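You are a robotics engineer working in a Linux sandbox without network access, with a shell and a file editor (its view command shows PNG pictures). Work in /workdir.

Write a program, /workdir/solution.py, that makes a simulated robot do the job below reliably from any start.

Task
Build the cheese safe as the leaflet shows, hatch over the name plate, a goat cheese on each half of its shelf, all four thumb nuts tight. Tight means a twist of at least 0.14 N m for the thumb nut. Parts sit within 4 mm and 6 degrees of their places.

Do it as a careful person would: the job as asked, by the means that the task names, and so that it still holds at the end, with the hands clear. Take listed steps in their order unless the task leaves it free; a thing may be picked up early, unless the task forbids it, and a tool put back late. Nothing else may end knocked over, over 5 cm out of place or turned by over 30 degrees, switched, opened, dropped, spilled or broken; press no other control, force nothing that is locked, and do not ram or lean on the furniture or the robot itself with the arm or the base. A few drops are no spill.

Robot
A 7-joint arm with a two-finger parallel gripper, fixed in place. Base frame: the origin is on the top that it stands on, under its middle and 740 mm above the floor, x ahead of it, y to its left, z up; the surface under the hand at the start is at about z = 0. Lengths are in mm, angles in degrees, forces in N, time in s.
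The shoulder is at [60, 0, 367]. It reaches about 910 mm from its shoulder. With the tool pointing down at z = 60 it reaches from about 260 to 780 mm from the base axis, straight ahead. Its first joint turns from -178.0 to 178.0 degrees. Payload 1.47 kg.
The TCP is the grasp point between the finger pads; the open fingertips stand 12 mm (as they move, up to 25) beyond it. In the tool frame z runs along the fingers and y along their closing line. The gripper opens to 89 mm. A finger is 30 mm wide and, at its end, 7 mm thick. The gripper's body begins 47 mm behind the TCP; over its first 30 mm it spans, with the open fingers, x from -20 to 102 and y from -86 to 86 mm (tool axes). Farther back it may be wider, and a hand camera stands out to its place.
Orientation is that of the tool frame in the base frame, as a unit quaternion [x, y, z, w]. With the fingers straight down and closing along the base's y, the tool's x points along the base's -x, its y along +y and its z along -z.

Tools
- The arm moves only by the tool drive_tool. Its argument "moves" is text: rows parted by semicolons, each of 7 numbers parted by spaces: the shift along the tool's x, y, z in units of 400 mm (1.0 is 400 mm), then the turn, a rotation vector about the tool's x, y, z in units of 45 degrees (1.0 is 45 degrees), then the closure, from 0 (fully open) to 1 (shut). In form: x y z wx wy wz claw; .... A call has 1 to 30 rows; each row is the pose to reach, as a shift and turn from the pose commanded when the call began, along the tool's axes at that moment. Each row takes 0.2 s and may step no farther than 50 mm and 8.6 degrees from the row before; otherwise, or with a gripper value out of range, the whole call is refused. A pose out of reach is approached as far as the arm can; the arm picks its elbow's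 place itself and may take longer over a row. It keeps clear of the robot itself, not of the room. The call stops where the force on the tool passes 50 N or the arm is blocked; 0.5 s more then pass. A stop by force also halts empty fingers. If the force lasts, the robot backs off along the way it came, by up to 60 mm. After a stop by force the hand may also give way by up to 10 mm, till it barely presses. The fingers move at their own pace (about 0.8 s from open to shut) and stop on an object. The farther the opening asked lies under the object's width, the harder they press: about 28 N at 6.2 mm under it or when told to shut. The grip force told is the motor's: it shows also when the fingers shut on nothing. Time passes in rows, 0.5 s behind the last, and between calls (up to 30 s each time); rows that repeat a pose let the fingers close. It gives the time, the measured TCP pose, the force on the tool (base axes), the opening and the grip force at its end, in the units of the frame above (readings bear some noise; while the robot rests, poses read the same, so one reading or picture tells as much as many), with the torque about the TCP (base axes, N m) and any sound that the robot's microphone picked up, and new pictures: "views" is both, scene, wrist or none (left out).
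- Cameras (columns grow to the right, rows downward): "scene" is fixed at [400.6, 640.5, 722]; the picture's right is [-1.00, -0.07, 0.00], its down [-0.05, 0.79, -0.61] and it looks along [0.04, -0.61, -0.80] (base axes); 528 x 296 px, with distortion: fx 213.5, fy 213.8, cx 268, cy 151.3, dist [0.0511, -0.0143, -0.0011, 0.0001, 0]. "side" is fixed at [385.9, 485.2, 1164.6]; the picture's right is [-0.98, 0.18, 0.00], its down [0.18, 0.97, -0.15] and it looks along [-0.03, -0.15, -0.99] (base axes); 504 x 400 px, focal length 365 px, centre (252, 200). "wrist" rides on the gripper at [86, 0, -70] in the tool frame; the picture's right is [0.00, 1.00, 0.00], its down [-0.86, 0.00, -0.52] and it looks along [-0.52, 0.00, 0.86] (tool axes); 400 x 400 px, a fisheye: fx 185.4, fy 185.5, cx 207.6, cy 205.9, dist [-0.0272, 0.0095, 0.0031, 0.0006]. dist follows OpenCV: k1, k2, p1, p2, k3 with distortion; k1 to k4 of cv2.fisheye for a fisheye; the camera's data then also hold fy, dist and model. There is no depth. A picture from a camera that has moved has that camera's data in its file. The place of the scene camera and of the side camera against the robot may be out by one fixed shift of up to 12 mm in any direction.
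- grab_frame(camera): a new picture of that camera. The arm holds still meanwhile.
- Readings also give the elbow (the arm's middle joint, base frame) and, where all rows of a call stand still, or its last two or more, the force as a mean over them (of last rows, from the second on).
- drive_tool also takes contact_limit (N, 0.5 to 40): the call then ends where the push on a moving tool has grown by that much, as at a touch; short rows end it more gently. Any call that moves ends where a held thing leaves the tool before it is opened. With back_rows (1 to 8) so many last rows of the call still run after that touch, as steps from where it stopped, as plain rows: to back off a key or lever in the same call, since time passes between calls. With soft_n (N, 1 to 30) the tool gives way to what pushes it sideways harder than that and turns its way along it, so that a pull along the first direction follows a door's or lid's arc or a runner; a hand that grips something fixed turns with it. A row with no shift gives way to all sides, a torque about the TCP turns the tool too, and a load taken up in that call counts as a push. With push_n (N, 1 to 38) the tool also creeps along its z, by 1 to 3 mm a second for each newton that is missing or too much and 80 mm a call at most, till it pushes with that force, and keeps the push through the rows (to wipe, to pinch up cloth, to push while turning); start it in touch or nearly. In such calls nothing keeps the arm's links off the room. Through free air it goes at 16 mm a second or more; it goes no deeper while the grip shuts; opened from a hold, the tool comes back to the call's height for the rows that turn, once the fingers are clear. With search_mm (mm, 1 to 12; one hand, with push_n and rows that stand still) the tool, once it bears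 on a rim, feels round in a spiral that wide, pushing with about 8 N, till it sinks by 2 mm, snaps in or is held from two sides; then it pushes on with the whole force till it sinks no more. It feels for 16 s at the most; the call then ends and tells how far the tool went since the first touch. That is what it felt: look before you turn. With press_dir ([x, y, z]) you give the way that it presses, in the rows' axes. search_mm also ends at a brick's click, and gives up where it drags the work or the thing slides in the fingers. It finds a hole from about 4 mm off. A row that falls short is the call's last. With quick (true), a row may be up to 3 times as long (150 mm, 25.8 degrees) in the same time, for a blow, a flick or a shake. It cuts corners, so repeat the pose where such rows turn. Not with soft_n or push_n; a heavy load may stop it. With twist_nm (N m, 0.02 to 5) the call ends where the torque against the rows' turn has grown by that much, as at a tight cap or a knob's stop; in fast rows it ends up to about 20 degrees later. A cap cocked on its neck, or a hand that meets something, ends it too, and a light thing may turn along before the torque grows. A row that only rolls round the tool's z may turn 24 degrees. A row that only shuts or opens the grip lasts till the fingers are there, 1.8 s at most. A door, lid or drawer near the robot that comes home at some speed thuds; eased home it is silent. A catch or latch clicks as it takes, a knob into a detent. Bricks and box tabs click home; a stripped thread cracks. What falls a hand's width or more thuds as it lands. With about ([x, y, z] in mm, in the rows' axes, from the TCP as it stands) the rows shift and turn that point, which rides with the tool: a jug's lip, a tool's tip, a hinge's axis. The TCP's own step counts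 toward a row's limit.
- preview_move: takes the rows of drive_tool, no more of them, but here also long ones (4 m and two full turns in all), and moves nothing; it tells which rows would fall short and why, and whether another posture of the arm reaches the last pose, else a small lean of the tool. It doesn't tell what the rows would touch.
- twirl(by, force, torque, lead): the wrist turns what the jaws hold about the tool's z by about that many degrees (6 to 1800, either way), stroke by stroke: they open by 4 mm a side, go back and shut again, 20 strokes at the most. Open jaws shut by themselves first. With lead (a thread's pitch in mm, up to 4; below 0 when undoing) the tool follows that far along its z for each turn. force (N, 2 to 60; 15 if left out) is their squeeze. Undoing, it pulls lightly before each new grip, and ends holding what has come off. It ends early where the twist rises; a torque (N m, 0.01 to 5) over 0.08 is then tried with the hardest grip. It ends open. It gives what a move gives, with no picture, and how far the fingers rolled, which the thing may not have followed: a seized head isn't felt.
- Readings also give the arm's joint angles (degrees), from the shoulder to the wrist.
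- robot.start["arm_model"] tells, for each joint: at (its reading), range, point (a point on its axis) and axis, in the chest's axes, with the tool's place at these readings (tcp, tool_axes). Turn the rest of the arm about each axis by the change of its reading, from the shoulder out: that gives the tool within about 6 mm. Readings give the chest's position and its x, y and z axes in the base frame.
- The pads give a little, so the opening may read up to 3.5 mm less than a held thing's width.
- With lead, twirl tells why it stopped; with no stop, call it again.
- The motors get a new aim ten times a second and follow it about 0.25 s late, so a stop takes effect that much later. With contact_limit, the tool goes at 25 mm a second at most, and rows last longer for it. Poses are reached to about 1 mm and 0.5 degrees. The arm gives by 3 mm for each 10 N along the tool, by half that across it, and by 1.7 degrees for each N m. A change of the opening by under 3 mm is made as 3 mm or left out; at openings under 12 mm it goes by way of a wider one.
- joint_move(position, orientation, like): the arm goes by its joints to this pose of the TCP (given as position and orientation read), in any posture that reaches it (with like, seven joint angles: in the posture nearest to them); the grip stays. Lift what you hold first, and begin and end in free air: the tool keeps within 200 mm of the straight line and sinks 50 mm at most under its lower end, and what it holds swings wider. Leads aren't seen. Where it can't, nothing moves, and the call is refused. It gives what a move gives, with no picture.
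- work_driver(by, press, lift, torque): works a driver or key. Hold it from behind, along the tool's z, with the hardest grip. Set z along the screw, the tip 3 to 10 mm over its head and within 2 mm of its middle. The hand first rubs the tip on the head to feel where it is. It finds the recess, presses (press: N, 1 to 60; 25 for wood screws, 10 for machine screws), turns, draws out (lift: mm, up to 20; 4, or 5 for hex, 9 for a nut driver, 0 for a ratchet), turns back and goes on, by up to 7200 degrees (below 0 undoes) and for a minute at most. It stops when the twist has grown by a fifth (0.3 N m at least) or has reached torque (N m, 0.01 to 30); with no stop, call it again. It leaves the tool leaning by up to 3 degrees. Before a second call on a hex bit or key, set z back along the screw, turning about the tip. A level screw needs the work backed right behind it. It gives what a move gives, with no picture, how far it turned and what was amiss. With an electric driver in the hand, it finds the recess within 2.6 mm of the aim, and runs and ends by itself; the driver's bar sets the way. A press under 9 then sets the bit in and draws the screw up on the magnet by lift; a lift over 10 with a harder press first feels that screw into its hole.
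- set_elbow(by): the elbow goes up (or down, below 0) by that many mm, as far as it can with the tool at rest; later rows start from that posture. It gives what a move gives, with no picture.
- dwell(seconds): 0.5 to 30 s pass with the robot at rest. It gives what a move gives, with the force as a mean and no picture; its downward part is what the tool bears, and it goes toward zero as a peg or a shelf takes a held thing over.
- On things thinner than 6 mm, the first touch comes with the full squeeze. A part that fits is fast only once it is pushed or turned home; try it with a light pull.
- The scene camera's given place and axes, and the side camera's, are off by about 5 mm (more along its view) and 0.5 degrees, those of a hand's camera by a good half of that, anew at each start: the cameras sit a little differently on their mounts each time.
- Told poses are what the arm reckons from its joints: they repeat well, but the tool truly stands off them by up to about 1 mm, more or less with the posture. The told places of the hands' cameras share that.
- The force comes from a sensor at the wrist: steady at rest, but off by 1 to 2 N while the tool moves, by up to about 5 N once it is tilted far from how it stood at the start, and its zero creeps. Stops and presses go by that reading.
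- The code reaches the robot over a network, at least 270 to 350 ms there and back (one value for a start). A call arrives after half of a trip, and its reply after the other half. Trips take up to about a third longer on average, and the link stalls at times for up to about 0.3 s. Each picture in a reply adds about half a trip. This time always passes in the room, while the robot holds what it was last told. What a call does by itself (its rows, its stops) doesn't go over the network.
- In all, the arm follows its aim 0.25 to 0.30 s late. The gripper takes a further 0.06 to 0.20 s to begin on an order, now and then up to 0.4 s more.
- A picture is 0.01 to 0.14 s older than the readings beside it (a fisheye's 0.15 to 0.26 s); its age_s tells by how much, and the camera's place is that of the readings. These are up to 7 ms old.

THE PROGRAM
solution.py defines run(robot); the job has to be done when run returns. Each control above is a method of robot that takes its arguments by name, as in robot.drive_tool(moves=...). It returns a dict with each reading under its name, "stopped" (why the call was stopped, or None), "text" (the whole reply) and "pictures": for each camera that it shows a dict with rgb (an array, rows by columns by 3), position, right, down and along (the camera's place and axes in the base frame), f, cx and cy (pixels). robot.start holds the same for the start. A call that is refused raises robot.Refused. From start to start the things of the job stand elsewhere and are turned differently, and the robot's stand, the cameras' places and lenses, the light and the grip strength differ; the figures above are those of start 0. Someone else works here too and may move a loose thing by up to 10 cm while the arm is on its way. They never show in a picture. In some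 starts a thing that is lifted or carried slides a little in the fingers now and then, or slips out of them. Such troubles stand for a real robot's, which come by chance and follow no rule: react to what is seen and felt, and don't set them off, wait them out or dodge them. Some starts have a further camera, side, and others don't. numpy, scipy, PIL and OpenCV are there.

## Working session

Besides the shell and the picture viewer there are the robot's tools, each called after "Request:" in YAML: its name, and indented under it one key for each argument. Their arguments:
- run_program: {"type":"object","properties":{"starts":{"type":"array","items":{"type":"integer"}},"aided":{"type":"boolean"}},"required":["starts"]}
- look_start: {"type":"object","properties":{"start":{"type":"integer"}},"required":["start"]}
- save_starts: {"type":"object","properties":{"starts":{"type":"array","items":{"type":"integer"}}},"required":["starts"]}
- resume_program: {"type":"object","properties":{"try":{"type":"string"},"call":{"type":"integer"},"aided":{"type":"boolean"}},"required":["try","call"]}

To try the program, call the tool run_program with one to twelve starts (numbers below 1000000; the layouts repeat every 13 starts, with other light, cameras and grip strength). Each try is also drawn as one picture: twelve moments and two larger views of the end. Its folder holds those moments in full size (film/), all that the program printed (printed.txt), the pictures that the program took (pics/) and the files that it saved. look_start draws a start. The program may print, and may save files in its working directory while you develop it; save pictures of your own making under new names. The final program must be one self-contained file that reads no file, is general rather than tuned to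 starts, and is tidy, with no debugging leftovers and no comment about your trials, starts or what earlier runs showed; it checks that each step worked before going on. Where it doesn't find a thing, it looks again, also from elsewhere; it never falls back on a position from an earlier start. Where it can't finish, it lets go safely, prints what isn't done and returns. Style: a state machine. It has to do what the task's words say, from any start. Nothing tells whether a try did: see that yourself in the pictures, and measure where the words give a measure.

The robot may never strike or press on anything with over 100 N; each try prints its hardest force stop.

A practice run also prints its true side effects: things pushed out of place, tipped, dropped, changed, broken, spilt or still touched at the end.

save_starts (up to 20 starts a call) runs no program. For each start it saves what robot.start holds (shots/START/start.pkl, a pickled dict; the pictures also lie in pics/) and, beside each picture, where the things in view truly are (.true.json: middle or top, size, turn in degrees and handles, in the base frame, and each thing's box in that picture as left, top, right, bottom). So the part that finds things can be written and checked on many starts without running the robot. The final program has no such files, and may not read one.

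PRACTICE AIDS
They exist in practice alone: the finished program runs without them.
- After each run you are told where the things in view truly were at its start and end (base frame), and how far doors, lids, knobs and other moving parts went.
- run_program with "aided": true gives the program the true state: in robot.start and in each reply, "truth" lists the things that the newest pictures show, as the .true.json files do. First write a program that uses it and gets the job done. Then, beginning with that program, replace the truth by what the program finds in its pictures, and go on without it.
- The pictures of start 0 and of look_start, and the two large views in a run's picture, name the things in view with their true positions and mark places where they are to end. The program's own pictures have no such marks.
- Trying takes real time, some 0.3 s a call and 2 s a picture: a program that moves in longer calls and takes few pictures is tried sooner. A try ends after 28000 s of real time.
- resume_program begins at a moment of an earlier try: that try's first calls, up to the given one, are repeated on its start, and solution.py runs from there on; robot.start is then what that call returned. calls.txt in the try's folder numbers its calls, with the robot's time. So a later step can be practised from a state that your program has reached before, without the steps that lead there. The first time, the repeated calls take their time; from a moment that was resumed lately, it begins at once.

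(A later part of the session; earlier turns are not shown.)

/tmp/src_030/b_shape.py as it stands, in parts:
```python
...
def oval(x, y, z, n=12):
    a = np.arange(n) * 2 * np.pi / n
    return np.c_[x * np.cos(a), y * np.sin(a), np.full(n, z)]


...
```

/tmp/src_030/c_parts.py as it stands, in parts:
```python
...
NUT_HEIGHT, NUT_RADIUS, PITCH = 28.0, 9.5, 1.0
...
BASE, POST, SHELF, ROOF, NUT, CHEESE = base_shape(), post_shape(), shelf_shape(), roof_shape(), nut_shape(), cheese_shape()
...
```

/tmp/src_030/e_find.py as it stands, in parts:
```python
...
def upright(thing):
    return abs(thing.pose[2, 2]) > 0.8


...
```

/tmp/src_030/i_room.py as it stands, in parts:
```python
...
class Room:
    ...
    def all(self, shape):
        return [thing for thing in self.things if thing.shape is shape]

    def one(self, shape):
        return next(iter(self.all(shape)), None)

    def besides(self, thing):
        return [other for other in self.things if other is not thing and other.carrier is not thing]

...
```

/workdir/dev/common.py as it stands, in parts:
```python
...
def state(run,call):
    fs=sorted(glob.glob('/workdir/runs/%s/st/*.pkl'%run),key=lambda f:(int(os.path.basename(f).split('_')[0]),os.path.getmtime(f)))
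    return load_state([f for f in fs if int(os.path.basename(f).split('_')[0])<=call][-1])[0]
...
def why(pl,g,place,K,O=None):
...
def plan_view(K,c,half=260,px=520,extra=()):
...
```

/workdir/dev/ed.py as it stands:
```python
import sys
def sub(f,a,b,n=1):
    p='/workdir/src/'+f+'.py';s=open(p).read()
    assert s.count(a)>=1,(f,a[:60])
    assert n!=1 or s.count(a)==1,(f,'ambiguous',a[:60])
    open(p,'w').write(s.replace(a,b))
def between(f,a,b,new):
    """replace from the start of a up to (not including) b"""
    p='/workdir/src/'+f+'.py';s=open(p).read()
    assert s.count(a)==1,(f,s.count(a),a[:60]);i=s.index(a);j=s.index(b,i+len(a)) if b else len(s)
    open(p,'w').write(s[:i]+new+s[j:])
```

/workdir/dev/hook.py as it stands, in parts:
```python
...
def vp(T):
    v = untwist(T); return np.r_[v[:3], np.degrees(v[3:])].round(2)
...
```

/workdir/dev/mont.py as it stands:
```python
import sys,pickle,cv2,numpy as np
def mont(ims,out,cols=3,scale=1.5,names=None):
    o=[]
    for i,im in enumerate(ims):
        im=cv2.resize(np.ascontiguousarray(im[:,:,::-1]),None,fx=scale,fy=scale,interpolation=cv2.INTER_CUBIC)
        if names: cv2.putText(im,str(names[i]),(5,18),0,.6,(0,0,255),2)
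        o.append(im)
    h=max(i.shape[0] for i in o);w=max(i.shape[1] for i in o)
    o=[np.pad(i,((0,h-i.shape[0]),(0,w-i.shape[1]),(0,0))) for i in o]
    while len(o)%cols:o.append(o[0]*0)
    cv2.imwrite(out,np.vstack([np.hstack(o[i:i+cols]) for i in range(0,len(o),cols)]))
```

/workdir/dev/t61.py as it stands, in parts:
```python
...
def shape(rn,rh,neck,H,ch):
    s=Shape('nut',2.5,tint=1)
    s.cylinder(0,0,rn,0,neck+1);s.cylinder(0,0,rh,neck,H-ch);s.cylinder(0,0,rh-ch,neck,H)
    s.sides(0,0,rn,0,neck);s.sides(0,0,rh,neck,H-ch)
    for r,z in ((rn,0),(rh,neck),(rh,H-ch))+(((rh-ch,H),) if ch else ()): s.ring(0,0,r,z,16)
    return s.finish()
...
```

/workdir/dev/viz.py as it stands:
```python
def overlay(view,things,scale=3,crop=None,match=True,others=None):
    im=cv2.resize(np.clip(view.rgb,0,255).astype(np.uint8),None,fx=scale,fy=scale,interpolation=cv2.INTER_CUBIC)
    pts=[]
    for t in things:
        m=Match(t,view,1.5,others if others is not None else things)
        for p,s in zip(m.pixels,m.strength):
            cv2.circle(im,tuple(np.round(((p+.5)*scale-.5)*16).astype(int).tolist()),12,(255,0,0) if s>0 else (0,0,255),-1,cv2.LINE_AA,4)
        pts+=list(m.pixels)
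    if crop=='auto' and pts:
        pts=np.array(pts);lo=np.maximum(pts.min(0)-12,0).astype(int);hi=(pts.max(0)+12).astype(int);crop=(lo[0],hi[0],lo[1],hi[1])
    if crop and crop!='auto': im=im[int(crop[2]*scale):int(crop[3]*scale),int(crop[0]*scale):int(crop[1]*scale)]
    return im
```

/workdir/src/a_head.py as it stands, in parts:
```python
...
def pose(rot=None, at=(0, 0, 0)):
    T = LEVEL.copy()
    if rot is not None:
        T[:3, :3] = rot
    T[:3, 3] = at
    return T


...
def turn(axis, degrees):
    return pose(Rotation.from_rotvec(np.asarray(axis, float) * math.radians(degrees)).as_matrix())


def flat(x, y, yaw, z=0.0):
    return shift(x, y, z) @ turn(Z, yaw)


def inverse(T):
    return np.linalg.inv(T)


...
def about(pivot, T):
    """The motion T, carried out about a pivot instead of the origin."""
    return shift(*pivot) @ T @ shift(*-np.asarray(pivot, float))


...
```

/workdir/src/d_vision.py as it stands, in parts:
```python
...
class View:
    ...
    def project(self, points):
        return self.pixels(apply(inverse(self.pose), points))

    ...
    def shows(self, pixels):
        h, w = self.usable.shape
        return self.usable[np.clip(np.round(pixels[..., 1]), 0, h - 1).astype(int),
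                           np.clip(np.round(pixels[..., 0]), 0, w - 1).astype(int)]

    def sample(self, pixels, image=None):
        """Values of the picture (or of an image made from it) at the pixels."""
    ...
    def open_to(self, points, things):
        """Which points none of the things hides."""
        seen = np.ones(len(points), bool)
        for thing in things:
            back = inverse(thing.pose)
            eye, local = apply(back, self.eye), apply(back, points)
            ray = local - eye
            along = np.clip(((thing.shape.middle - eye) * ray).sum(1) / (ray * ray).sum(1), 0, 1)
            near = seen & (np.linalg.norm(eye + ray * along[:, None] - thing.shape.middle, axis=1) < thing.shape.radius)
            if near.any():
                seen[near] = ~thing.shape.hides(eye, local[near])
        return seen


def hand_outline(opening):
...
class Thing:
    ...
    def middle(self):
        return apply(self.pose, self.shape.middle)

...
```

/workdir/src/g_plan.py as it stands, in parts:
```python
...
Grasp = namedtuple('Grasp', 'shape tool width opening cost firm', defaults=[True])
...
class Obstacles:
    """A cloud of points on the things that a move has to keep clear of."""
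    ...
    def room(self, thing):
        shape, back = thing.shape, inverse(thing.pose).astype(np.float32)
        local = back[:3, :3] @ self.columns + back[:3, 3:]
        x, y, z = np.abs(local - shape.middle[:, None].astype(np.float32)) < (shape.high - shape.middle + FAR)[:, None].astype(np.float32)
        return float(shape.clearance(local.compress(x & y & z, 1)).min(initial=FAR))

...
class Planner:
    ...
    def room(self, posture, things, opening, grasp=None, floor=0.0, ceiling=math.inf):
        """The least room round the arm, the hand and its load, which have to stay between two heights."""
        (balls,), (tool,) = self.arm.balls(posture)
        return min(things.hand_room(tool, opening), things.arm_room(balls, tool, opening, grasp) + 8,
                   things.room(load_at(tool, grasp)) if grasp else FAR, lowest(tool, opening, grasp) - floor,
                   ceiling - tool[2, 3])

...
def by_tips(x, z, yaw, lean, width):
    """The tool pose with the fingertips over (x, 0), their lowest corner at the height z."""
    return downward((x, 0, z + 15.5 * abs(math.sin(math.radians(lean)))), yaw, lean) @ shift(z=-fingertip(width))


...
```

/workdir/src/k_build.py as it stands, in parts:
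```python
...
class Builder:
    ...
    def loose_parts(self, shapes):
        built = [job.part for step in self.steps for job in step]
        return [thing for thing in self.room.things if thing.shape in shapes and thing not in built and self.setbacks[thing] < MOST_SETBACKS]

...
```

```bash
cd /workdir; cat src/g_plan.py; cat dev/t90.py; cat dev/common.py
```

```text
# ---------------------------------------------------------------- planning

FAR = 60.0         # room beyond this is not measured
LEAST_ROOM = 2.5   # round the hand on straight moves
ARM_ROOM = 12.0    # round the arm on straight moves
SWING_ROOM = 28.0  # round everything on swings
CRUISE = 205.0     # the height at which straight moves end and swings begin, where the arm can reach it
BACK_OFF = 40.0    # how far the open hand stands behind a grasp
SWEEP = np.array([750, 750, 500, 600, 350, 350, 150])  # the farthest that anything moves for a radian of each joint

# the tool's pose in a thing's frame, the width that the jaws close on, their opening on the way there, its drawbacks,
# and whether it is firm enough to lift the thing
Grasp = namedtuple('Grasp', 'shape tool width opening cost firm', defaults=[True])
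# tool poses from a grasp out into free air, the posture at the last of them, their drawbacks, and how cramped the end still is
Way = namedtuple('Way', 'tools posture cost cramped', defaults=[0])
# the ways to a thing's place with the open hand and with the thing
Access = namedtuple('Access', 'grasp place empty loaded cost')
# taking a thing and putting it down at a goal
Plan = namedtuple('Plan', 'pick put goal cost')


def load_at(tool, grasp):
    return Thing(grasp.shape, tool @ inverse(grasp.tool))


class Obstacles:
    """A cloud of points on the things that a move has to keep clear of."""

    def __init__(self, things):
        points = np.vstack([thing.skin for thing in (STAND, *things)])
        self.tree, self.columns = cKDTree(points), np.ascontiguousarray(points.T, np.float32)
        self.accesses = {}

    def room(self, thing):
        shape, back = thing.shape, inverse(thing.pose).astype(np.float32)
        local = back[:3, :3] @ self.columns + back[:3, 3:]
        x, y, z = np.abs(local - shape.middle[:, None].astype(np.float32)) < (shape.high - shape.middle + FAR)[:, None].astype(np.float32)
        return float(shape.clearance(local.compress(x & y & z, 1)).min(initial=FAR))

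    def hand_room(self, tool, opening):
        return min(self.room(hand_at(tool, opening)), lowest(tool, opening))

    def arm_room(self, balls, tool, opening, grasp=None):
        """Room round the arm, and between its upper part and the hand or its load."""
        room = (np.minimum(self.tree.query(balls[4:])[0], balls[4:, 2]) - ARM_RADII[4:]).min()
        upper, radii = balls[:7], ARM_RADII[:7]
        room = min(room, (np.linalg.norm(balls[-10:, None] - upper[:4], axis=2) - ARM_RADII[-10:, None] - radii[:4]).min())
        for part in [hand_at(tool, opening)] + ([load_at(tool, grasp)] if grasp else []):
            room = min(room, (part.distance(upper) - radii).min())
        return room


def hand_at(tool, opening):
    return Thing(hand_shape(round(opening)), tool)


def lowest(tool, opening, grasp=None):
    """The height of the lowest point of the hand and its load."""
    height = apply(tool, hand_shape(round(opening)).corners)[:, 2].min()
    return min(height, load_at(tool, grasp).skin[:, 2].min()) if grasp else height


class Planner:
    def __init__(self, kinematics):
        self.arm, self.random = kinematics, np.random.default_rng(0)

    def access(self, grasp, place, things):
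        """Plans taking a thing from a pose or putting it there; None if the hand or the arm has no room for that."""
        key = (grasp.opening, grasp.tool.tobytes(), place.tobytes())
        if key not in things.accesses:
            things.accesses[key] = self._access(grasp, place, things)
        return things.accesses[key]

    def _access(self, grasp, place, things):
        tool, thing = place @ grasp.tool, Thing(grasp.shape, place)
        if tool[2, 2] > 0.1 or things.hand_room(tool, grasp.opening) < LEAST_ROOM:
            return None
        backs = [[shift(*direction * BACK_OFF * i / 3) @ tool for i in range(4)]
                 for direction in (-tool[:3, 2], Z)[:1 + (tool[2, 2] > -0.95)]]
        backs = [back for back in backs if all(things.hand_room(T, grasp.opening) > LEAST_ROOM
                                               and hand_at(T, grasp.opening).distance(thing.skin).min() > 1.5 for T in back)]
        lift = backs and self._lift(tool, grasp, things)
        postures = (q for q in (self.arm.postures(tool) if lift else ())
                    if things.arm_room(self.arm.balls(q)[0][0], tool, grasp.opening) > ARM_ROOM)
        for posture in itertools.islice(postures, 5):
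            loaded = self.leave(posture, lift, things, grasp.width, grasp)
            for back in backs if loaded else ():
                empty = self.leave(posture, back, things, grasp.opening, left=thing)
                if empty:
                    return Access(grasp, place, empty, loaded, self.arm.strain(posture) + max(empty.cost, loaded.cost))
        return None

    @staticmethod
    def _lift(tool, grasp, things):
        """Tool poses straight up until the load is free of what it sits in; None if something is over it."""
        tools, allowed = [tool], min(things.room(load_at(tool, grasp)), 3) - 2
        while len(tools) < 12:
            tools.append(shift(z=20) @ tools[-1])
            room = things.room(load_at(tools[-1], grasp))
            if room < allowed or things.hand_room(tools[-1], grasp.width) < LEAST_ROOM:
                return None
            if room > 8:
                return tools
        return None

    def leave(self, posture, first, things, opening, grasp=None, left=None):
        """A way that begins with the given tool poses and goes on into free air, past the thing that was `left`."""
        outward, ways = unit((first[-1][:3, 3] - SHOULDER) * (1, 1, 0)), []
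        courses = [[direction] * 14 for direction in (Z, Z + 0.6 * outward, Z - 0.6 * outward, -first[-1][:3, 2], Z + 1.5 * outward)]
        courses += [[outward + 0.15 * Z] * n + [Z + 0.3 * outward] * (15 - n) for n in (3, 5)]  # from under something
        for detour, course in enumerate(courses):
            tools = first + [shift(*offset) @ first[-1] for offset in np.cumsum(20 * unit(np.array(course)), 0)]
            postures, good = self.arm.solve(np.array(tools), np.tile(posture, (len(tools), 1)), 25, tidy=False)
            good[1:] &= np.abs(np.diff(postures, axis=0)).max(1) < 15
            tightest, arm_tightest, cramped = FAR, FAR, math.inf
            for i, (tool, balls) in enumerate(zip(tools, self.arm.balls(postures)[0])):
                room = things.hand_room(tool, opening)
                if i >= len(first) - 1:
                    room = min(room, things.room(load_at(tool, grasp)) if grasp else FAR,
                               hand_at(tool, opening).distance(left.skin).min() if left else FAR)
                tightest, arm_tightest = min(tightest, room), min(arm_tightest, things.arm_room(balls, tool, opening, grasp))
                if not good[i] or tightest < LEAST_ROOM or arm_tightest < ARM_ROOM:
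                    break
                if i >= len(first) - 1 and room > 0.6 * SWING_ROOM:
                    cramped = max(0, CRUISE - lowest(tool, opening, grasp)) / 100 + max(0, SWING_ROOM + 4 - room) / 6
                    cost = 0.3 * detour + cramped + 3 * max(0, 1 - tightest / 8) + 2 * max(0, 1 - arm_tightest / 35)
                    ways.append(Way(tools[:i + 1], postures[i], cost, cramped))
                    if not cramped:
                        break
            if cramped < 0.8 or i < len(first):
                break
        return min(ways, key=lambda way: way.cost + way.cramped, default=None)

    def room(self, posture, things, opening, grasp=None, floor=0.0, ceiling=math.inf):
        """The least room round the arm, the hand and its load, which have to stay between two heights."""
        (balls,), (tool,) = self.arm.balls(posture)
        return min(things.hand_room(tool, opening), things.arm_room(balls, tool, opening, grasp) + 8,
                   things.room(load_at(tool, grasp)) if grasp else FAR, lowest(tool, opening, grasp) - floor,
                   ceiling - tool[2, 3])

    def suits(self, posture, things, opening, grasp=None):
        """Whether a posture is an easy one to swing to and from."""
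        return self.room(posture, things, opening, grasp) > SWING_ROOM - 4 and self.arm.agility(posture) > 0.04

    def swing(self, start, goal, things, opening, grasp=None):
        """Postures from one to the other, between which the joints may turn evenly (two random trees that meet); or None."""
        heights = [lowest(tool, opening, grasp) for tool in self.arm.chain([start, goal])[0]]
        room = functools.partial(self.room, things=things, opening=opening, grasp=grasp,
                                 floor=max(min(heights) - 2 * SWING_ROOM, 0), ceiling=max(max(heights) + 250, 650))
        ends = [(q, room(q) - 3) for q in (start, goal)]

        def length(a, b):
            return np.abs(np.radians(b - a)) @ SWEEP + 1

        def advance(a, b):
            """The farthest posture on the way from a to b that is reached freely."""
            gone, last = 0, a
            while gone < length(a, b):
                q = a + (b - a) * gone / length(a, b)
                spare = room(q) - min(SWING_ROOM, *(free + 0.03 * length(q, end) for end, free in ends))
                spare = min(spare, 600 * self.arm.agility(q) - min(SWING_ROOM, *(0.07 * length(q, end) - 12 for end, _ in ends)))
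                if spare < 0:
                    return last
                gone, last = gone + spare + 15, q
            return b

        def aim(own, other, attempt):
            """Mostly on the way to the other tree and a little higher; later also near a branch, or with the arm stretched out."""
            spread = np.array([12, 10, 10, 12, 12, 15, 25]) * min(0.5 + attempt / 25, 3)
            q = own[0][0] + (other[0][0] - own[0][0]) * self.random.uniform() ** 2 + (0, -10, 0, 0, 0, 0, 0)
            if attempt > 30 and attempt % 3 == 1:
                q, spread = own[self.random.integers(len(own))][-1], spread / 3
            elif attempt > 30 and attempt % 3 == 2:
                q[[1, 3]], spread = (5, 105), spread / 2
            return np.clip(self.random.normal(q, spread), self.arm.low + 8, self.arm.high - 8) if attempt else start

        def grow(tree, toward):
            path = min(tree, key=lambda path: length(path[-1], toward))
            reached = advance(path[-1], toward)
            if reached is not path[-1]:
                tree.append(path + [reached])
            return path + [reached]

        trees = [[start]], [[goal]]
        for attempt in range(1200):
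            order = -1 if attempt % 2 else 1
            own, other = trees[::order]
            out = grow(own, aim(own, other, attempt))
            back = grow(other, out[-1])
            if back[-1] is out[-1]:
                path, short = (out + back[-2::-1])[::order], [start]
                while len(path) > 1:
                    path = path[next((i for i in range(len(path) - 1, 1, -1) if advance(path[0], path[i]) is path[i]), 1):]
                    short.append(path[0])
                return short
        return None

    def viewpoint(self, target, things, opening, posture, least_height, suits, grasp=None):
        """A posture near the given one in which the camera sees the target from close by, from a place that suits."""
        tiers = itertools.product((0, 20, -20, 40, -40, 60), (0, 50, 100, 170))
        for lean, farther in sorted(tiers, key=lambda tier: abs(tier[0]) * 2 + tier[1]):
            back = min(max(110, (least_height - target[2]) / math.cos(math.radians(lean))), 260) + farther
            tools = [downward(target, yaw, lean) @ shift(z=-back) for yaw in range(0, 360, 30)]
            tools = [tool for tool in tools if things.hand_room(tool, opening) > SWING_ROOM
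                     and lowest(tool, opening, grasp) > least_height - 40 and suits(apply(tool, CAMERA[:3, 3]))]
            options = [q for tool in tools for q in self.arm.postures(tool)[:2]]
            options.sort(key=lambda q: self.arm.strain(q) + np.abs(np.radians(q - posture)) @ SWEEP / 500)
            for option in options:
                if self.suits(option, things, opening, grasp):
                    return option
        return None

    def free_roll(self, posture, things, opening, sign):
        """How far the hand can roll that way about its own axis."""
        postures = posture + np.outer(sign * np.arange(5, 360, 5), np.eye(7)[6])
        free = (self.arm.low[6] + 7 < q[6] < self.arm.high[6] - 7 and things.hand_room(tool, opening) > 4
                and things.arm_room(balls, tool, opening) > ARM_ROOM for q, balls, tool in zip(postures, *self.arm.balls(postures)))
        return 5 * len(list(itertools.takewhile(bool, free)))

    def carry(self, thing, grasps, goals, things, patience, useful=lambda goal: True):
        """The best plan that takes the thing with one of the grasps and puts it at one of the useful goals."""
        best = None
        for grasp in sorted(grasps, key=lambda grasp: grasp.cost):
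            if best and grasp.cost > best.cost - patience:
                break
            pick = (any(things.hand_room(goal.place @ grasp.tool, grasp.opening) > LEAST_ROOM for goal in goals)
                    and self.access(grasp, thing.pose, things))
            for goal in goals if pick else ():
                if best and grasp.cost + pick.cost > best.cost - patience:
                    break
                put = self.access(grasp, goal.place, things)
                if put and (not best or grasp.cost + pick.cost + put.cost < best.cost) and useful(goal):
                    best = Plan(pick, put, goal, grasp.cost + pick.cost + put.cost)
        return best


# ---------------------------------------------------------------- grasps

def grasps_from_above(shape, spots, yaws, leans, width, opening, cost=lambda tool: 0.0):
    tools = [(downward(spot, yaw, lean), lean) for spot in spots for yaw in yaws for lean in leans]
    return [Grasp(shape, tool, width, opening, abs(lean) / 15 + cost(tool)) for tool, lean in tools]


def by_tips(x, z, yaw, lean, width):
    """The tool pose with the fingertips over (x, 0), their lowest corner at the height z."""
    return downward((x, 0, z + 15.5 * abs(math.sin(math.radians(lean)))), yaw, lean) @ shift(z=-fingertip(width))


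@functools.cache
def fitting_grasps(shape):
    """The grasps with which a part can be put in its place."""
    if shape is POST:
        return grasps_from_above(POST, [(0, 0, 135)], range(0, 360, 90), range(-50, 51, 10), 30, 48)
    if shape is NUT:
        return grasps_from_above(NUT, [(0, 0, 32)], range(0, 360, 30), [0], 19, 34)
    if shape is CHEESE:
        return [Grasp(CHEESE, by_tips(0, z, yaw, lean, 50), 50, opening, abs(lean) / 15 + z / 8 + (opening < 60))
                for z, opening in ((6, 64), (11, 58)) for yaw in range(0, 360, 30) for lean in (0, 12, -12, 25, -25)]
    if shape is SHELF:
        return grasps_from_above(SHELF, [(0, y, 38) for y in (-20, 0, 20)], (90, -90), range(-50, 51, 10), 12, 28,
                                 lambda tool: abs(tool[1, 3]) / 30)
    if shape is ROOF:
        return grasps_from_above(ROOF, [(0, 0, 40)], (0, 180), range(-40, 41, 10), 14, 32)
    half, top, grasps = shape.high[0], shape.high[2], []
    for x, up, lean in itertools.product(range(-21, int(0.55 * half), 7), (5, 10), range(-24, 31, 6)):
        cost = abs(lean) / 20 + abs(x) / 35 + (up - 5) / 6
        grasps += [Grasp(shape, mirror @ downward((x, 0, top + up), 0, lean), 8, 22, cost) for mirror in shape.mirrors]
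    return grasps


def resting_frame(thing):
    """A frame at the middle of a post or a nut, in its own axes: z is up, and x along it if it lies."""
    axis = thing.pose[:3, 2]
    if upright(thing):
        frame = flat(*thing.middle[:2], 0, thing.middle[2])
    elif thing.shape is POST:
        up = max((side * thing.pose[:3, i] for side in (1, -1) for i in (0, 1)), key=lambda normal: normal[2])
        frame = pose(np.c_[axis, np.cross(up, axis), up], thing.middle)
    else:
        frame = flat(*thing.middle[:2], bearing(axis), max(thing.middle[2], NUT_RADIUS))
    return inverse(thing.pose) @ frame


def moving_grasps(thing):
    """The grasps with which a thing can be taken as it rests, to be put down elsewhere or in another attitude."""
    shape, leans = thing.shape, (0, 20, -20, 35, -35, 45, -45, 55, -55, 70, -70)
    if shape is SHELF:
        return fitting_grasps(SHELF) + [Grasp(SHELF, flat(0, 0, yaw) @ by_tips(-lean / 12, SHELF_PLATE + 2.5, 0, lean, 80), 80, 89, 1 + abs(lean) / 15)
                                        for yaw in (0, 180) for lean in range(-44, 45, 4)]
    if shape in (LONG_SCREEN, SHORT_SCREEN):
        half, top = shape.high[0], shape.high[2]
        return fitting_grasps(shape) + [
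            Grasp(shape, downward((side * (half + out), 0, top - 4), yaw, side * lean * (1 if yaw else -1)), 8, 20, abs(lean - 42) / 20)
            for side in (1, -1) for yaw in (0, 180) for lean, out in ((30, 5), (37, -1), (45, -4), (55, -4), (65, -4))]
    if shape not in (POST, NUT):
        return fitting_grasps(shape)
    if shape is POST and upright(thing):
        return grasps_from_above(POST, [(0, 0, 130)], range(0, 360, 90), leans, 30, 48)
    width = 2 * shape.high[0]
    if upright(thing):
        spots = [(0, 0, yaw, width, 16) for yaw in range(0, 360, 30)]
    elif shape is POST:
        spots = [(x, -10, yaw, width, spare) for x in (-50, -25, 0, 25, 50) for yaw in (0, 180) for spare in (16, 7)]
    else:
        spots = [(x, -6.8, yaw, width, 14) for x in (-1, 2) for yaw in (0, 180)] + [(0, -6.8, yaw, NUT_HEIGHT, 14) for yaw in (90, -90)]
    frame = resting_frame(thing)
    return [Grasp(shape, frame @ by_tips(x, z, yaw, lean, across), across, across + spare, abs(lean) / 60 + (across > width) + (spare < 10))
            for (x, z, yaw, across, spare), lean in itertools.product(spots, leans)]


def dragging_grasps(thing):
    """Grasps of a lying post that need less room, by as much of its sides as the fingertips can get."""
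    frame, grasps = resting_frame(thing), []
    sides = np.array(list(itertools.product(np.arange(-72, 73), [0], np.arange(-14.5, 15))))
    for x, z, lean in itertools.product((0, 25, -25, 50, -50, 62, -62, 70, -70, 76, -76), (-5, 0, 5, 10.8), (0, 20, -20, 35, -35, 45, -45)):
        across, _, along = apply(inverse(by_tips(x, z, 0, lean, 30)), sides).T
        area = np.sum((np.abs(across) < 15) & (along < fingertip(30)))
        if area > 30:
            grasps += [Grasp(POST, frame @ by_tips(x, z, yaw, sign * lean, 30), 30, 37, 150 / area, False) for yaw, sign in ((0, 1), (180, -1))]
    return grasps


def cornered_grasps(thing):
    """Further grasps of a lying post or nut, for where there is little room. The jaws turn a nut square as they shut."""
    if thing.shape not in (POST, NUT) or upright(thing):
        return []
    frame = resting_frame(thing)
    if thing.shape is POST:
        return [Grasp(POST, frame @ by_tips(x, z, yaw, lean, 30), 30, 38, abs(x) / 60 + (z + 10) / 7)
                for x in range(-66, 67, 3) for z in (-10, -3) for yaw in (0, 180) for lean in (0, 10, -10, 20, -20)]
    return [Grasp(NUT, frame @ by_tips(0, -6.8, yaw + askew, lean, across), across, across + 14, abs(askew) / 10)
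            for yaw, across in ((0, 19), (90, NUT_HEIGHT), (180, 19), (270, NUT_HEIGHT))
            for askew in (0, 7, -7, 14, -14) for lean in range(-40, 41, 5)]


exec(open('/workdir/dev/common.py').read())
import re
def shade(nut,views):
    top=nut.middle+NUT_HEIGHT/2*Z;out=[]
    for v in views:
        hole,rim=v.project(top+np.vstack([oval(r,r,0,8) for r in (0.7,2)])),v.project(top+oval(5.5,5.5,0,12))
        if v.shows(rim).all(): out.append(v.sample(hole)[:,0].min()/np.median(v.sample(rim)[:,0]))
    return np.round(out,2)
for run in sorted(glob.glob('/workdir/runs/030_*')):
    run=os.path.basename(run);out=[]
    for l in open('/workdir/runs/%s/trace.txt'%run):
        m=re.match(r'  \[(\d+)\] refind nut (\S+) \(\S+ \S+ (\S+)\)',l)
        if m and float(m[2])>0.55 and 12.5<float(m[3])<15.5 or m and 20<float(m[3])<24:
            c=int(m[1]);F=glob.glob('/workdir/runs/%s/st/%d_GRASP.pkl'%(run,c))
            if F:
                b=load_state(F[0])[0]
                if upright(b.thing) or abs(b.thing.pose[2,2])>.9: out.append('%s%s'%('+' if b.thing.pose[2,2]>0 else '-',shade(b.thing,b.views)))
    print(run[4:],' '.join(out),flush=True)
import sys,pickle,glob,json,time; sys.path.insert(0,'/workdir/dev')
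from mont import mont
import os
for f in sorted(glob.glob('/workdir/src/*.py'))+['/workdir/dev/viz.py','/workdir/dev/hook.py']: exec(compile(open(f).read(),f,'exec'))
np.set_printoptions(precision=2,suppress=True,linewidth=160)
def survey(n):
    f=glob.glob(f'/workdir/runs/00[67]_start{n}/log.pkl')[0]; L=[l for l in pickle.load(open(f,'rb')) if l['name'][0]=='s']
    mount=np.eye(4); T={}
    for l in L:
        for t in l['truth']: T[(t['name'],tuple(t['centre']))]=t
    return [View(l['cam'],l['opening'],mount) for l in L],list(T.values())
def state(run,call):
    fs=sorted(glob.glob('/workdir/runs/%s/st/*.pkl'%run),key=lambda f:(int(os.path.basename(f).split('_')[0]),os.path.getmtime(f)))
    return load_state([f for f in fs if int(os.path.basename(f).split('_')[0])<=call][-1])[0]
def pic(run,call,mount):
    tag=glob.glob('/workdir/runs/%s/tag_*'%run)[0].split('tag_')[1];op=pickle.load(open('/workdir/runs/%s/log.pkl'%run,'rb'))[1]
    call=min(picture_index(tag),key=lambda k:abs(k-call));return View(find_picture((tag,call)),op[call],mount)

def why(pl,g,place,K,O=None):
    O=O or Obstacles(K);tool=place@g.tool;th=Thing(g.shape,place)
    if tool[2,2]>.1: return 'up'
    def blame(T,op):
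        if lowest(T,op)<LEAST_ROOM: return 'table'
        return min(K+[STAND],key=lambda k:hand_at(T,op).distance(k.skin).min()).shape.name[:5]
    if O.hand_room(tool,g.opening)<LEAST_ROOM: return blame(tool,g.opening)
    if hand_at(tool,g.opening).distance(th.skin).min()<1.5: return 'self'
    backs=[[shift(*d*BACK_OFF*i/3)@tool for i in range(4)] for d in (-tool[:3,2],Z)]
    backs=[b for b in backs if all(O.hand_room(T,g.opening)>LEAST_ROOM and hand_at(T,g.opening).distance(th.skin).min()>1.5 for T in b)]
    if not backs: return 'back'
    lift=pl._lift(tool,g,O)
    if not lift: return 'lift'
    P=pl.arm.postures(tool)
    if not P: return 'ik'
    o='arm'
    for q in P:
        if O.arm_room(pl.arm.balls(q)[0][0],tool,g.opening)<ARM_ROOM: continue
        if not pl.leave(q,lift,O,g.width,g): o='loaded';continue
        if not any(pl.leave(q,b,O,g.opening,left=th) for b in backs): o='empty';continue
        return 'ok'
    return o
def plan_view(K,c,half=260,px=520,extra=()):
    im=np.full((px,px,3),255,np.uint8);s=px/2/half
    P=np.vstack([k.skin for k in K+[STAND]]);P=P[np.argsort(P[:,2])]
    col=cv2.applyColorMap(np.clip(P[:,2]*1.3,0,255).astype(np.uint8)[:,None],cv2.COLORMAP_JET)[:,0,::-1]
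    def uv(p): return (int((p[0]-c[0])*s+px/2),int(px/2-(p[1]-c[1])*s))
    for p,k in zip(P,col): cv2.circle(im,uv(p),1,k.tolist(),-1)
    for E in extra:
        for p in E: cv2.circle(im,uv(p),1,(0,0,0),-1)
    return im
def first(run,name,k=0):
    fs=sorted(glob.glob('/workdir/runs/%s/st/*_%s.pkl'%(run,name)),key=lambda f:int(os.path.basename(f).split('_')[0]))
    return load_state(fs[k])[0]
```

```bash
cd /workdir; time python dev/t90.py 2>&1 | cut -c1-330; sed -n '/^def upright/,$p' src/e_find.py | head -70; grep -n "NUT" src/c_parts.py
```

```text
start78 
start80 +[0.96 0.94] +[0.97 0.94] +[0.96 1.01] +[0.97 0.98] +[0.99 0.97]
start82 +[0.95 0.94] +[0.98 0.97]
start83 +[0.96 0.98] +[0.98 0.96] +[0.98 0.99] +[0.96 0.97]
start84 +[0.93 0.99] +[0.98 0.98] +[0.91 0.98] +[1.   0.97] +[0.99 0.98]
start85 
start86 +[1.   0.99] +[0.97 0.99] +[0.98 0.99] +[0.99 0.98]
start87 +[0.98 0.93] +[0.98 0.96] +[0.22 0.22] +[0.38 0.34] +[0.39 0.35]
start88 +[0.94 0.95] +[0.98 0.98] +[1. 1.] +[0.97 0.99]
start89 +[0.99 0.99] +[0.98 0.95] +[0.98 0.95] +[0.93 0.92]
start90 +[1.   0.99] +[0.98 0.98] +[0.98 0.98] +[0.98 0.98]
start92 
def upright(thing):
    return abs(thing.pose[2, 2]) > 0.8


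def spot_shape(colour, inside, outside, z):
    s = Shape('spot', 1)
    s.paint(colour, oval(inside, inside, z, 6), oval(outside, outside, z))
    return s


def post_top_shape():
    """The bright end of a post round its dark bore."""
    s = block_shape('post top', 15, 15, POST_HEIGHT, 5)
    s.paint('bright', oval(9, 9, POST_HEIGHT), np.vstack([oval(0, 0, POST_HEIGHT), oval(27, 27, POST_HEIGHT, 6)]))
    return s


# for each kind of thing: what to search with, how that rests, the heights of its edges, its period in yaw, and how the thing rests
SEARCHES = {
    BASE: [(BASE, LEVEL, [DECK], 180, LEVEL)],
    ROOF: [(ROOF, LEVEL, [10, 43], 360, LEVEL)],
    SHELF: [(SHELF, LEVEL, [8, 33], 360, LEVEL)],
    RACK: [(FULL_RACK, LEVEL, [RACK_TOP, 72, 180], 360, LEVEL)],
    TRAY: [(TRAY, LEVEL, [TRAY_TOP], 180, LEVEL)],
    BOARD: [(BOARD, LEVEL, [8], 180, LEVEL)],
    LEAFLET: [(LEAFLET, LEANING_BACK, [5, 267], 360, LEVEL)],
    POST: [(post_top_shape(), shift(z=z), [POST_HEIGHT + z], 90, LEVEL) for z in (0, SLOT_FLOOR)]
    + [(PLAIN_POST, lying(POST, 15), [30], 180, LEVEL), (PLAIN_POST, lying(POST, 32, 82), [38, 47, 56], 360, LEVEL)],
    LONG_SCREEN: [(LONG_SCREEN, LEVEL, [SCREEN_HEIGHT], 180, LEVEL)],
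    SHORT_SCREEN: [(SHORT_SCREEN, LEVEL, [SCREEN_HEIGHT], 180, LEVEL)],
    CHEESE: [(spot_shape('cheese', 14, 38, 30), LEVEL, [], 1, shift(z=4))],
    NUT: [(spot_shape('brass', 4, 24, 12), LEVEL, [], 1, lying(NUT, NUT_RADIUS))],
}


def variants(thing):
    """The poses that a coarse search cannot tell from the thing's."""
    shape, T = thing.shape, thing.pose
    if shape is POST:
        return [T @ turn(Z, a) for a in range(0, 360, 90)]
    if shape in (ROOF, SHELF):
        return [T, T @ turn(Z, 180)]
    if shape is NUT:
        x, y, z = thing.middle
        z -= NUT_HEIGHT / 2 if upright(thing) else NUT_RADIUS
        ground = flat(x, y, 0, z if z > 5 else 0)
        return ([ground @ turn(Z, yaw) @ lying(NUT, NUT_RADIUS) for yaw in range(0, 360, 30)]
                + [ground @ lying(NUT, NUT_HEIGHT / 2, tilt) for tilt in (0, 180)])
    return [T]


def turned_to_grooves(post, views, others):
    """An upright post's pose, turned by quarter turns until its grooves are where the views show darker or lighter stripes."""
    across, marks = np.r_[-9.5, -8.3, np.linspace(-4.6, 4.6, 9), 8.3, 9.5], np.zeros(4)
    strips = [([(12.9, POST_HEIGHT)], Z, 1)] + [([(15, z + i) for i in range(0, 25, 4)], X, 0.3) for z in range(10, 120, 25)]
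    for side, view, (rows, normal, trust) in itertools.product(range(4), views, strips):
        T = post.pose @ turn(Z, 90 * side)
        points = apply(T, [(x, y, z) for x, z in rows for y in across])
        ray, pixels = view.eye - points.mean(0), view.project(points)
        if unit(ray) @ T[:3, :3] @ normal > 0.25 and view.shows(pixels).all() and view.open_to(points, others).all():
            shade = np.log(view.sample(pixels).sum(1) + 20).reshape(len(rows), -1).mean(0)
            plain = np.interp(across, (-9, 9), (shade[:2].mean(), shade[-2:].mean()))
            contrast = np.abs(shade - plain)[2:-2].max() - 0.5 * abs(plain[0] - plain[-1])
            marks[side] += trust * min(1, (170 / np.linalg.norm(ray)) ** 2) * np.clip(contrast / 0.11 - 1, -1, 1)
    note('grooves', marks)
    return post.pose @ turn(Z, 90 * np.argmax(marks + np.roll(marks, -1) + (0.1, 0, 0, 0)))


def settle(thing, views, others, reaches=(4, 3, 2, 1.5)):
    """Fits a thing that rests on the table or on something low, with the play that this leaves it."""
5:NUT_HEIGHT, NUT_RADIUS, PITCH = 28.0, 9.5, 1.0
86:    s, neck, rim = Shape('nut', 2.5, 'brassy'), 11.5, NUT_HEIGHT - 1
87:    for radius, z0, z1 in ((7.8, 0, neck + 1), (NUT_RADIUS, neck, rim), (NUT_RADIUS - 1, neck, NUT_HEIGHT)):
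90:    s.sides(0, 0, NUT_RADIUS, neck, rim)
91:    for radius, z in ((7.8, 0), (NUT_RADIUS, neck), (NUT_RADIUS, rim), (NUT_RADIUS - 1, NUT_HEIGHT)):
152:BASE, POST, SHELF, ROOF, NUT, CHEESE = base_shape(), post_shape(), shelf_shape(), roof_shape(), nut_shape(), cheese_shape()
real	0m15.925s
user	0m15.286s
sys	0m0.552s
```

```bash
cd /workdir; cat > /tmp/e1.py <<'EOF'
exec(open('/workdir/dev/ed.py').read())
sub('e_find','''def settle(thing, views''','''def turned_to_bore(nut, views):
    """A standing nut's pose, turned over if the views say so: its neck shows a dark bore, its head is closed."""
    top, votes = nut.middle + NUT_HEIGHT / 2 * Z, 0
    for view in views:
        bore, rim = (view.project(top + np.vstack([oval(r, r, 0, 10) for r in radii])) for radii in ((0.7, 2), (5.5,)))
        if view.shows(rim).all():
            shade = view.sample(bore)[:, 0].min() / np.median(view.sample(rim)[:, 0])
            votes += -1 if shade < 0.65 else shade > 0.85 and math.dist(view.eye, top) < 260
    return nut.pose @ about(NUT.middle, turn(X, 180)) if votes * nut.pose[2, 2] < 0 else nut.pose


def settle(thing, views''')
sub('i_room','''        return seen

''','''        if seen and thing.shape is NUT and upright(thing) and not thing.carrier:
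            thing.pose = turned_to_bore(thing, views)
        return seen

''')
EOF
python /tmp/e1.py
cat > dev/t92.py <<'EOF'
exec(open('/workdir/dev/common.py').read())
b=state('030_start90',2002)
nuts=b.loose_parts([NUT]) or b.room.all(NUT)
for n in b.room.all(NUT): print(vp(n.pose), n.carrier and n.carrier.shape.name)
nut=[n for n in b.room.all(NUT) if not n.carrier and abs(n.middle[0]-450)<10][0]
K=b.room.besides(nut);O=Obstacles(K)
print('base',vp(b.room.one(BASE).pose))
cv2.imwrite('/workdir/v/a.png',plan_view(K+[nut],nut.middle,300,600)[:,:,::-1])
t=time.time();c=Counter();ok=[]
for yaw in range(0,360,15):
  for lean in range(-70,71,10):
    for x in (-10,0,10):
      tool=flat(*nut.middle[:2],yaw,nut.middle[2])@by_tips(x,-6.8,0,lean,25)
      g=Grasp(NUT,inverse(nut.pose)@tool,25,46,0,False)
      w=why(b.planner,g,nut.pose,K,O);c[w]+=1
      if w in('ok','lift','loaded','empty','back','self','arm','ik'): ok.append((yaw,lean,x,w))
print(c,time.time()-t);print(ok)
EOF
python dev/t92.py
```

```text
[528.6  -35.89 175.2    0.08  -0.17 135.09] base
[401.12  91.19 175.54   0.08  -0.17 135.09] base
[ 441.05 -123.71  174.99    0.08   -0.17  135.09] base
Traceback (most recent call last):
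  File "/workdir/dev/t92.py", line 5, in <module>
    nut=[n for n in b.room.all(NUT) if not n.carrier and abs(n.middle[0]-450)<10][0]
        ~~~~~~~~~~~~~~~~~~~~~~~~~~~~~~~~~~~~~~~~~~~~~~~~~~~~~~~~~~~~~~~~~~~~~~~~~^^^
IndexError: list index out of range
```

```bash
cd /workdir; grep -n "refind nut" runs/030_start90/trace.txt | tail -8; ls runs/030_start90/st | sort -n | tail -40 | tr '\n' ' '
```

```text
463:  [1743] refind nut 0.79 (539.3 161.1 13.9) (1.3 90)
488:  [1820] refind nut 0.79 (419.2 126.6 9.8) (1.4 0.5)
500:  [1863] refind nut 0.83 (519.1 160.7 14) (1.1 150)
527:  [2002] refind nut 0.73 (450.4 -169.4 9.6) (29.3 176.3)
534:  [2071] refind nut 0.72 (450.1 -169.5 9.4) (1.3 3.8)
542:  [2139] refind nut 0.75 (450.1 -169.4 9.4) (29.2 177.9)
549:  [2204] refind nut 0.73 (449.6 -169.5 9.4) (27.9 166.7)
557:  [2271] refind nut 0.74 (449.9 -169.4 9.4) (27.7 179.2)
1805_TIGHTEN.pkl 1812_RELEASE.pkl 1814_CHECK.pkl 1815_CHOOSE.pkl 1815_LOCATE.pkl 1820_GRASP.pkl 1831_CARRY.pkl 1837_INSERT.pkl 1856_RELEASE.pkl 1858_CHOOSE.pkl 1858_LOCATE.pkl 1863_GRASP.pkl 1876_CARRY.pkl 1882_THREAD.pkl 1925_TIGHTEN.pkl 1930_RELEASE.pkl 1932_CHECK.pkl 1933_CHOOSE.pkl 1933_SURVEY.pkl 1994_INSPECT.pkl 2002_CHOOSE.pkl 2002_INSPECT.pkl 2002_SURVEY.pkl 2063_INSPECT.pkl 2071_CHOOSE.pkl 2071_INSPECT.pkl 2071_SURVEY.pkl 2132_INSPECT.pkl 2139_CHOOSE.pkl 2139_INSPECT.pkl 2139_SURVEY.pkl 2196_INSPECT.pkl 2204_CHOOSE.pkl 2204_INSPECT.pkl 2204_SURVEY.pkl 2262_INSPECT.pkl 2271_CHOOSE.pkl 2271_INSPECT.pkl 2271_RETIRE.pkl 2271_SURVEY.pkl 
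```

```bash
cd /workdir; sed -i "s/b=state('030_start90',2002)/b=load_state('\/workdir\/runs\/030_start90\/st\/2002_CHOOSE.pkl')[0]/" dev/t92.py; python dev/t92.py
```

```text
[528.6  -35.89 175.2    0.08  -0.17 135.09] base
[401.12  91.19 175.54   0.08  -0.17 135.09] base
[ 441.05 -123.71  174.99    0.08   -0.17  135.09] base
[ 463.74 -165.12    9.66  117.77   18.35 -117.7 ] None
base [421.06 -15.81   0.27   0.08  -0.17 135.09]
Counter({'post': 276, 'leafl': 242, 'table': 216, 'short': 94, 'long ': 64, 'roof': 63, 'base': 57, 'shelf': 32, 'chees': 16, 'ok': 13, 'ik': 4, 'back': 1, 'lift': 1, 'loaded': 1}) 9.860295534133911
[(150, 10, -10, 'back'), (150, 50, -10, 'ok'), (150, 50, 0, 'ok'), (150, 60, -10, 'ik'), (150, 60, 0, 'ok'), (150, 70, -10, 'ik'), (150, 70, 0, 'ik'), (165, 40, -10, 'lift'), (165, 50, -10, 'ok'), (165, 60, -10, 'ok'), (165, 70, -10, 'ik'), (315, -40, 10, 'ok'), (315, -30, 0, 'loaded'), (315, -30, 10, 'ok'), (315, -20, 0, 'ok'), (315, -20, 10, 'ok'), (330, -40, 10, 'ok'), (330, -30, 10, 'ok'), (330, -20, 10, 'ok'), (345, -40, 10, 'ok')]
```

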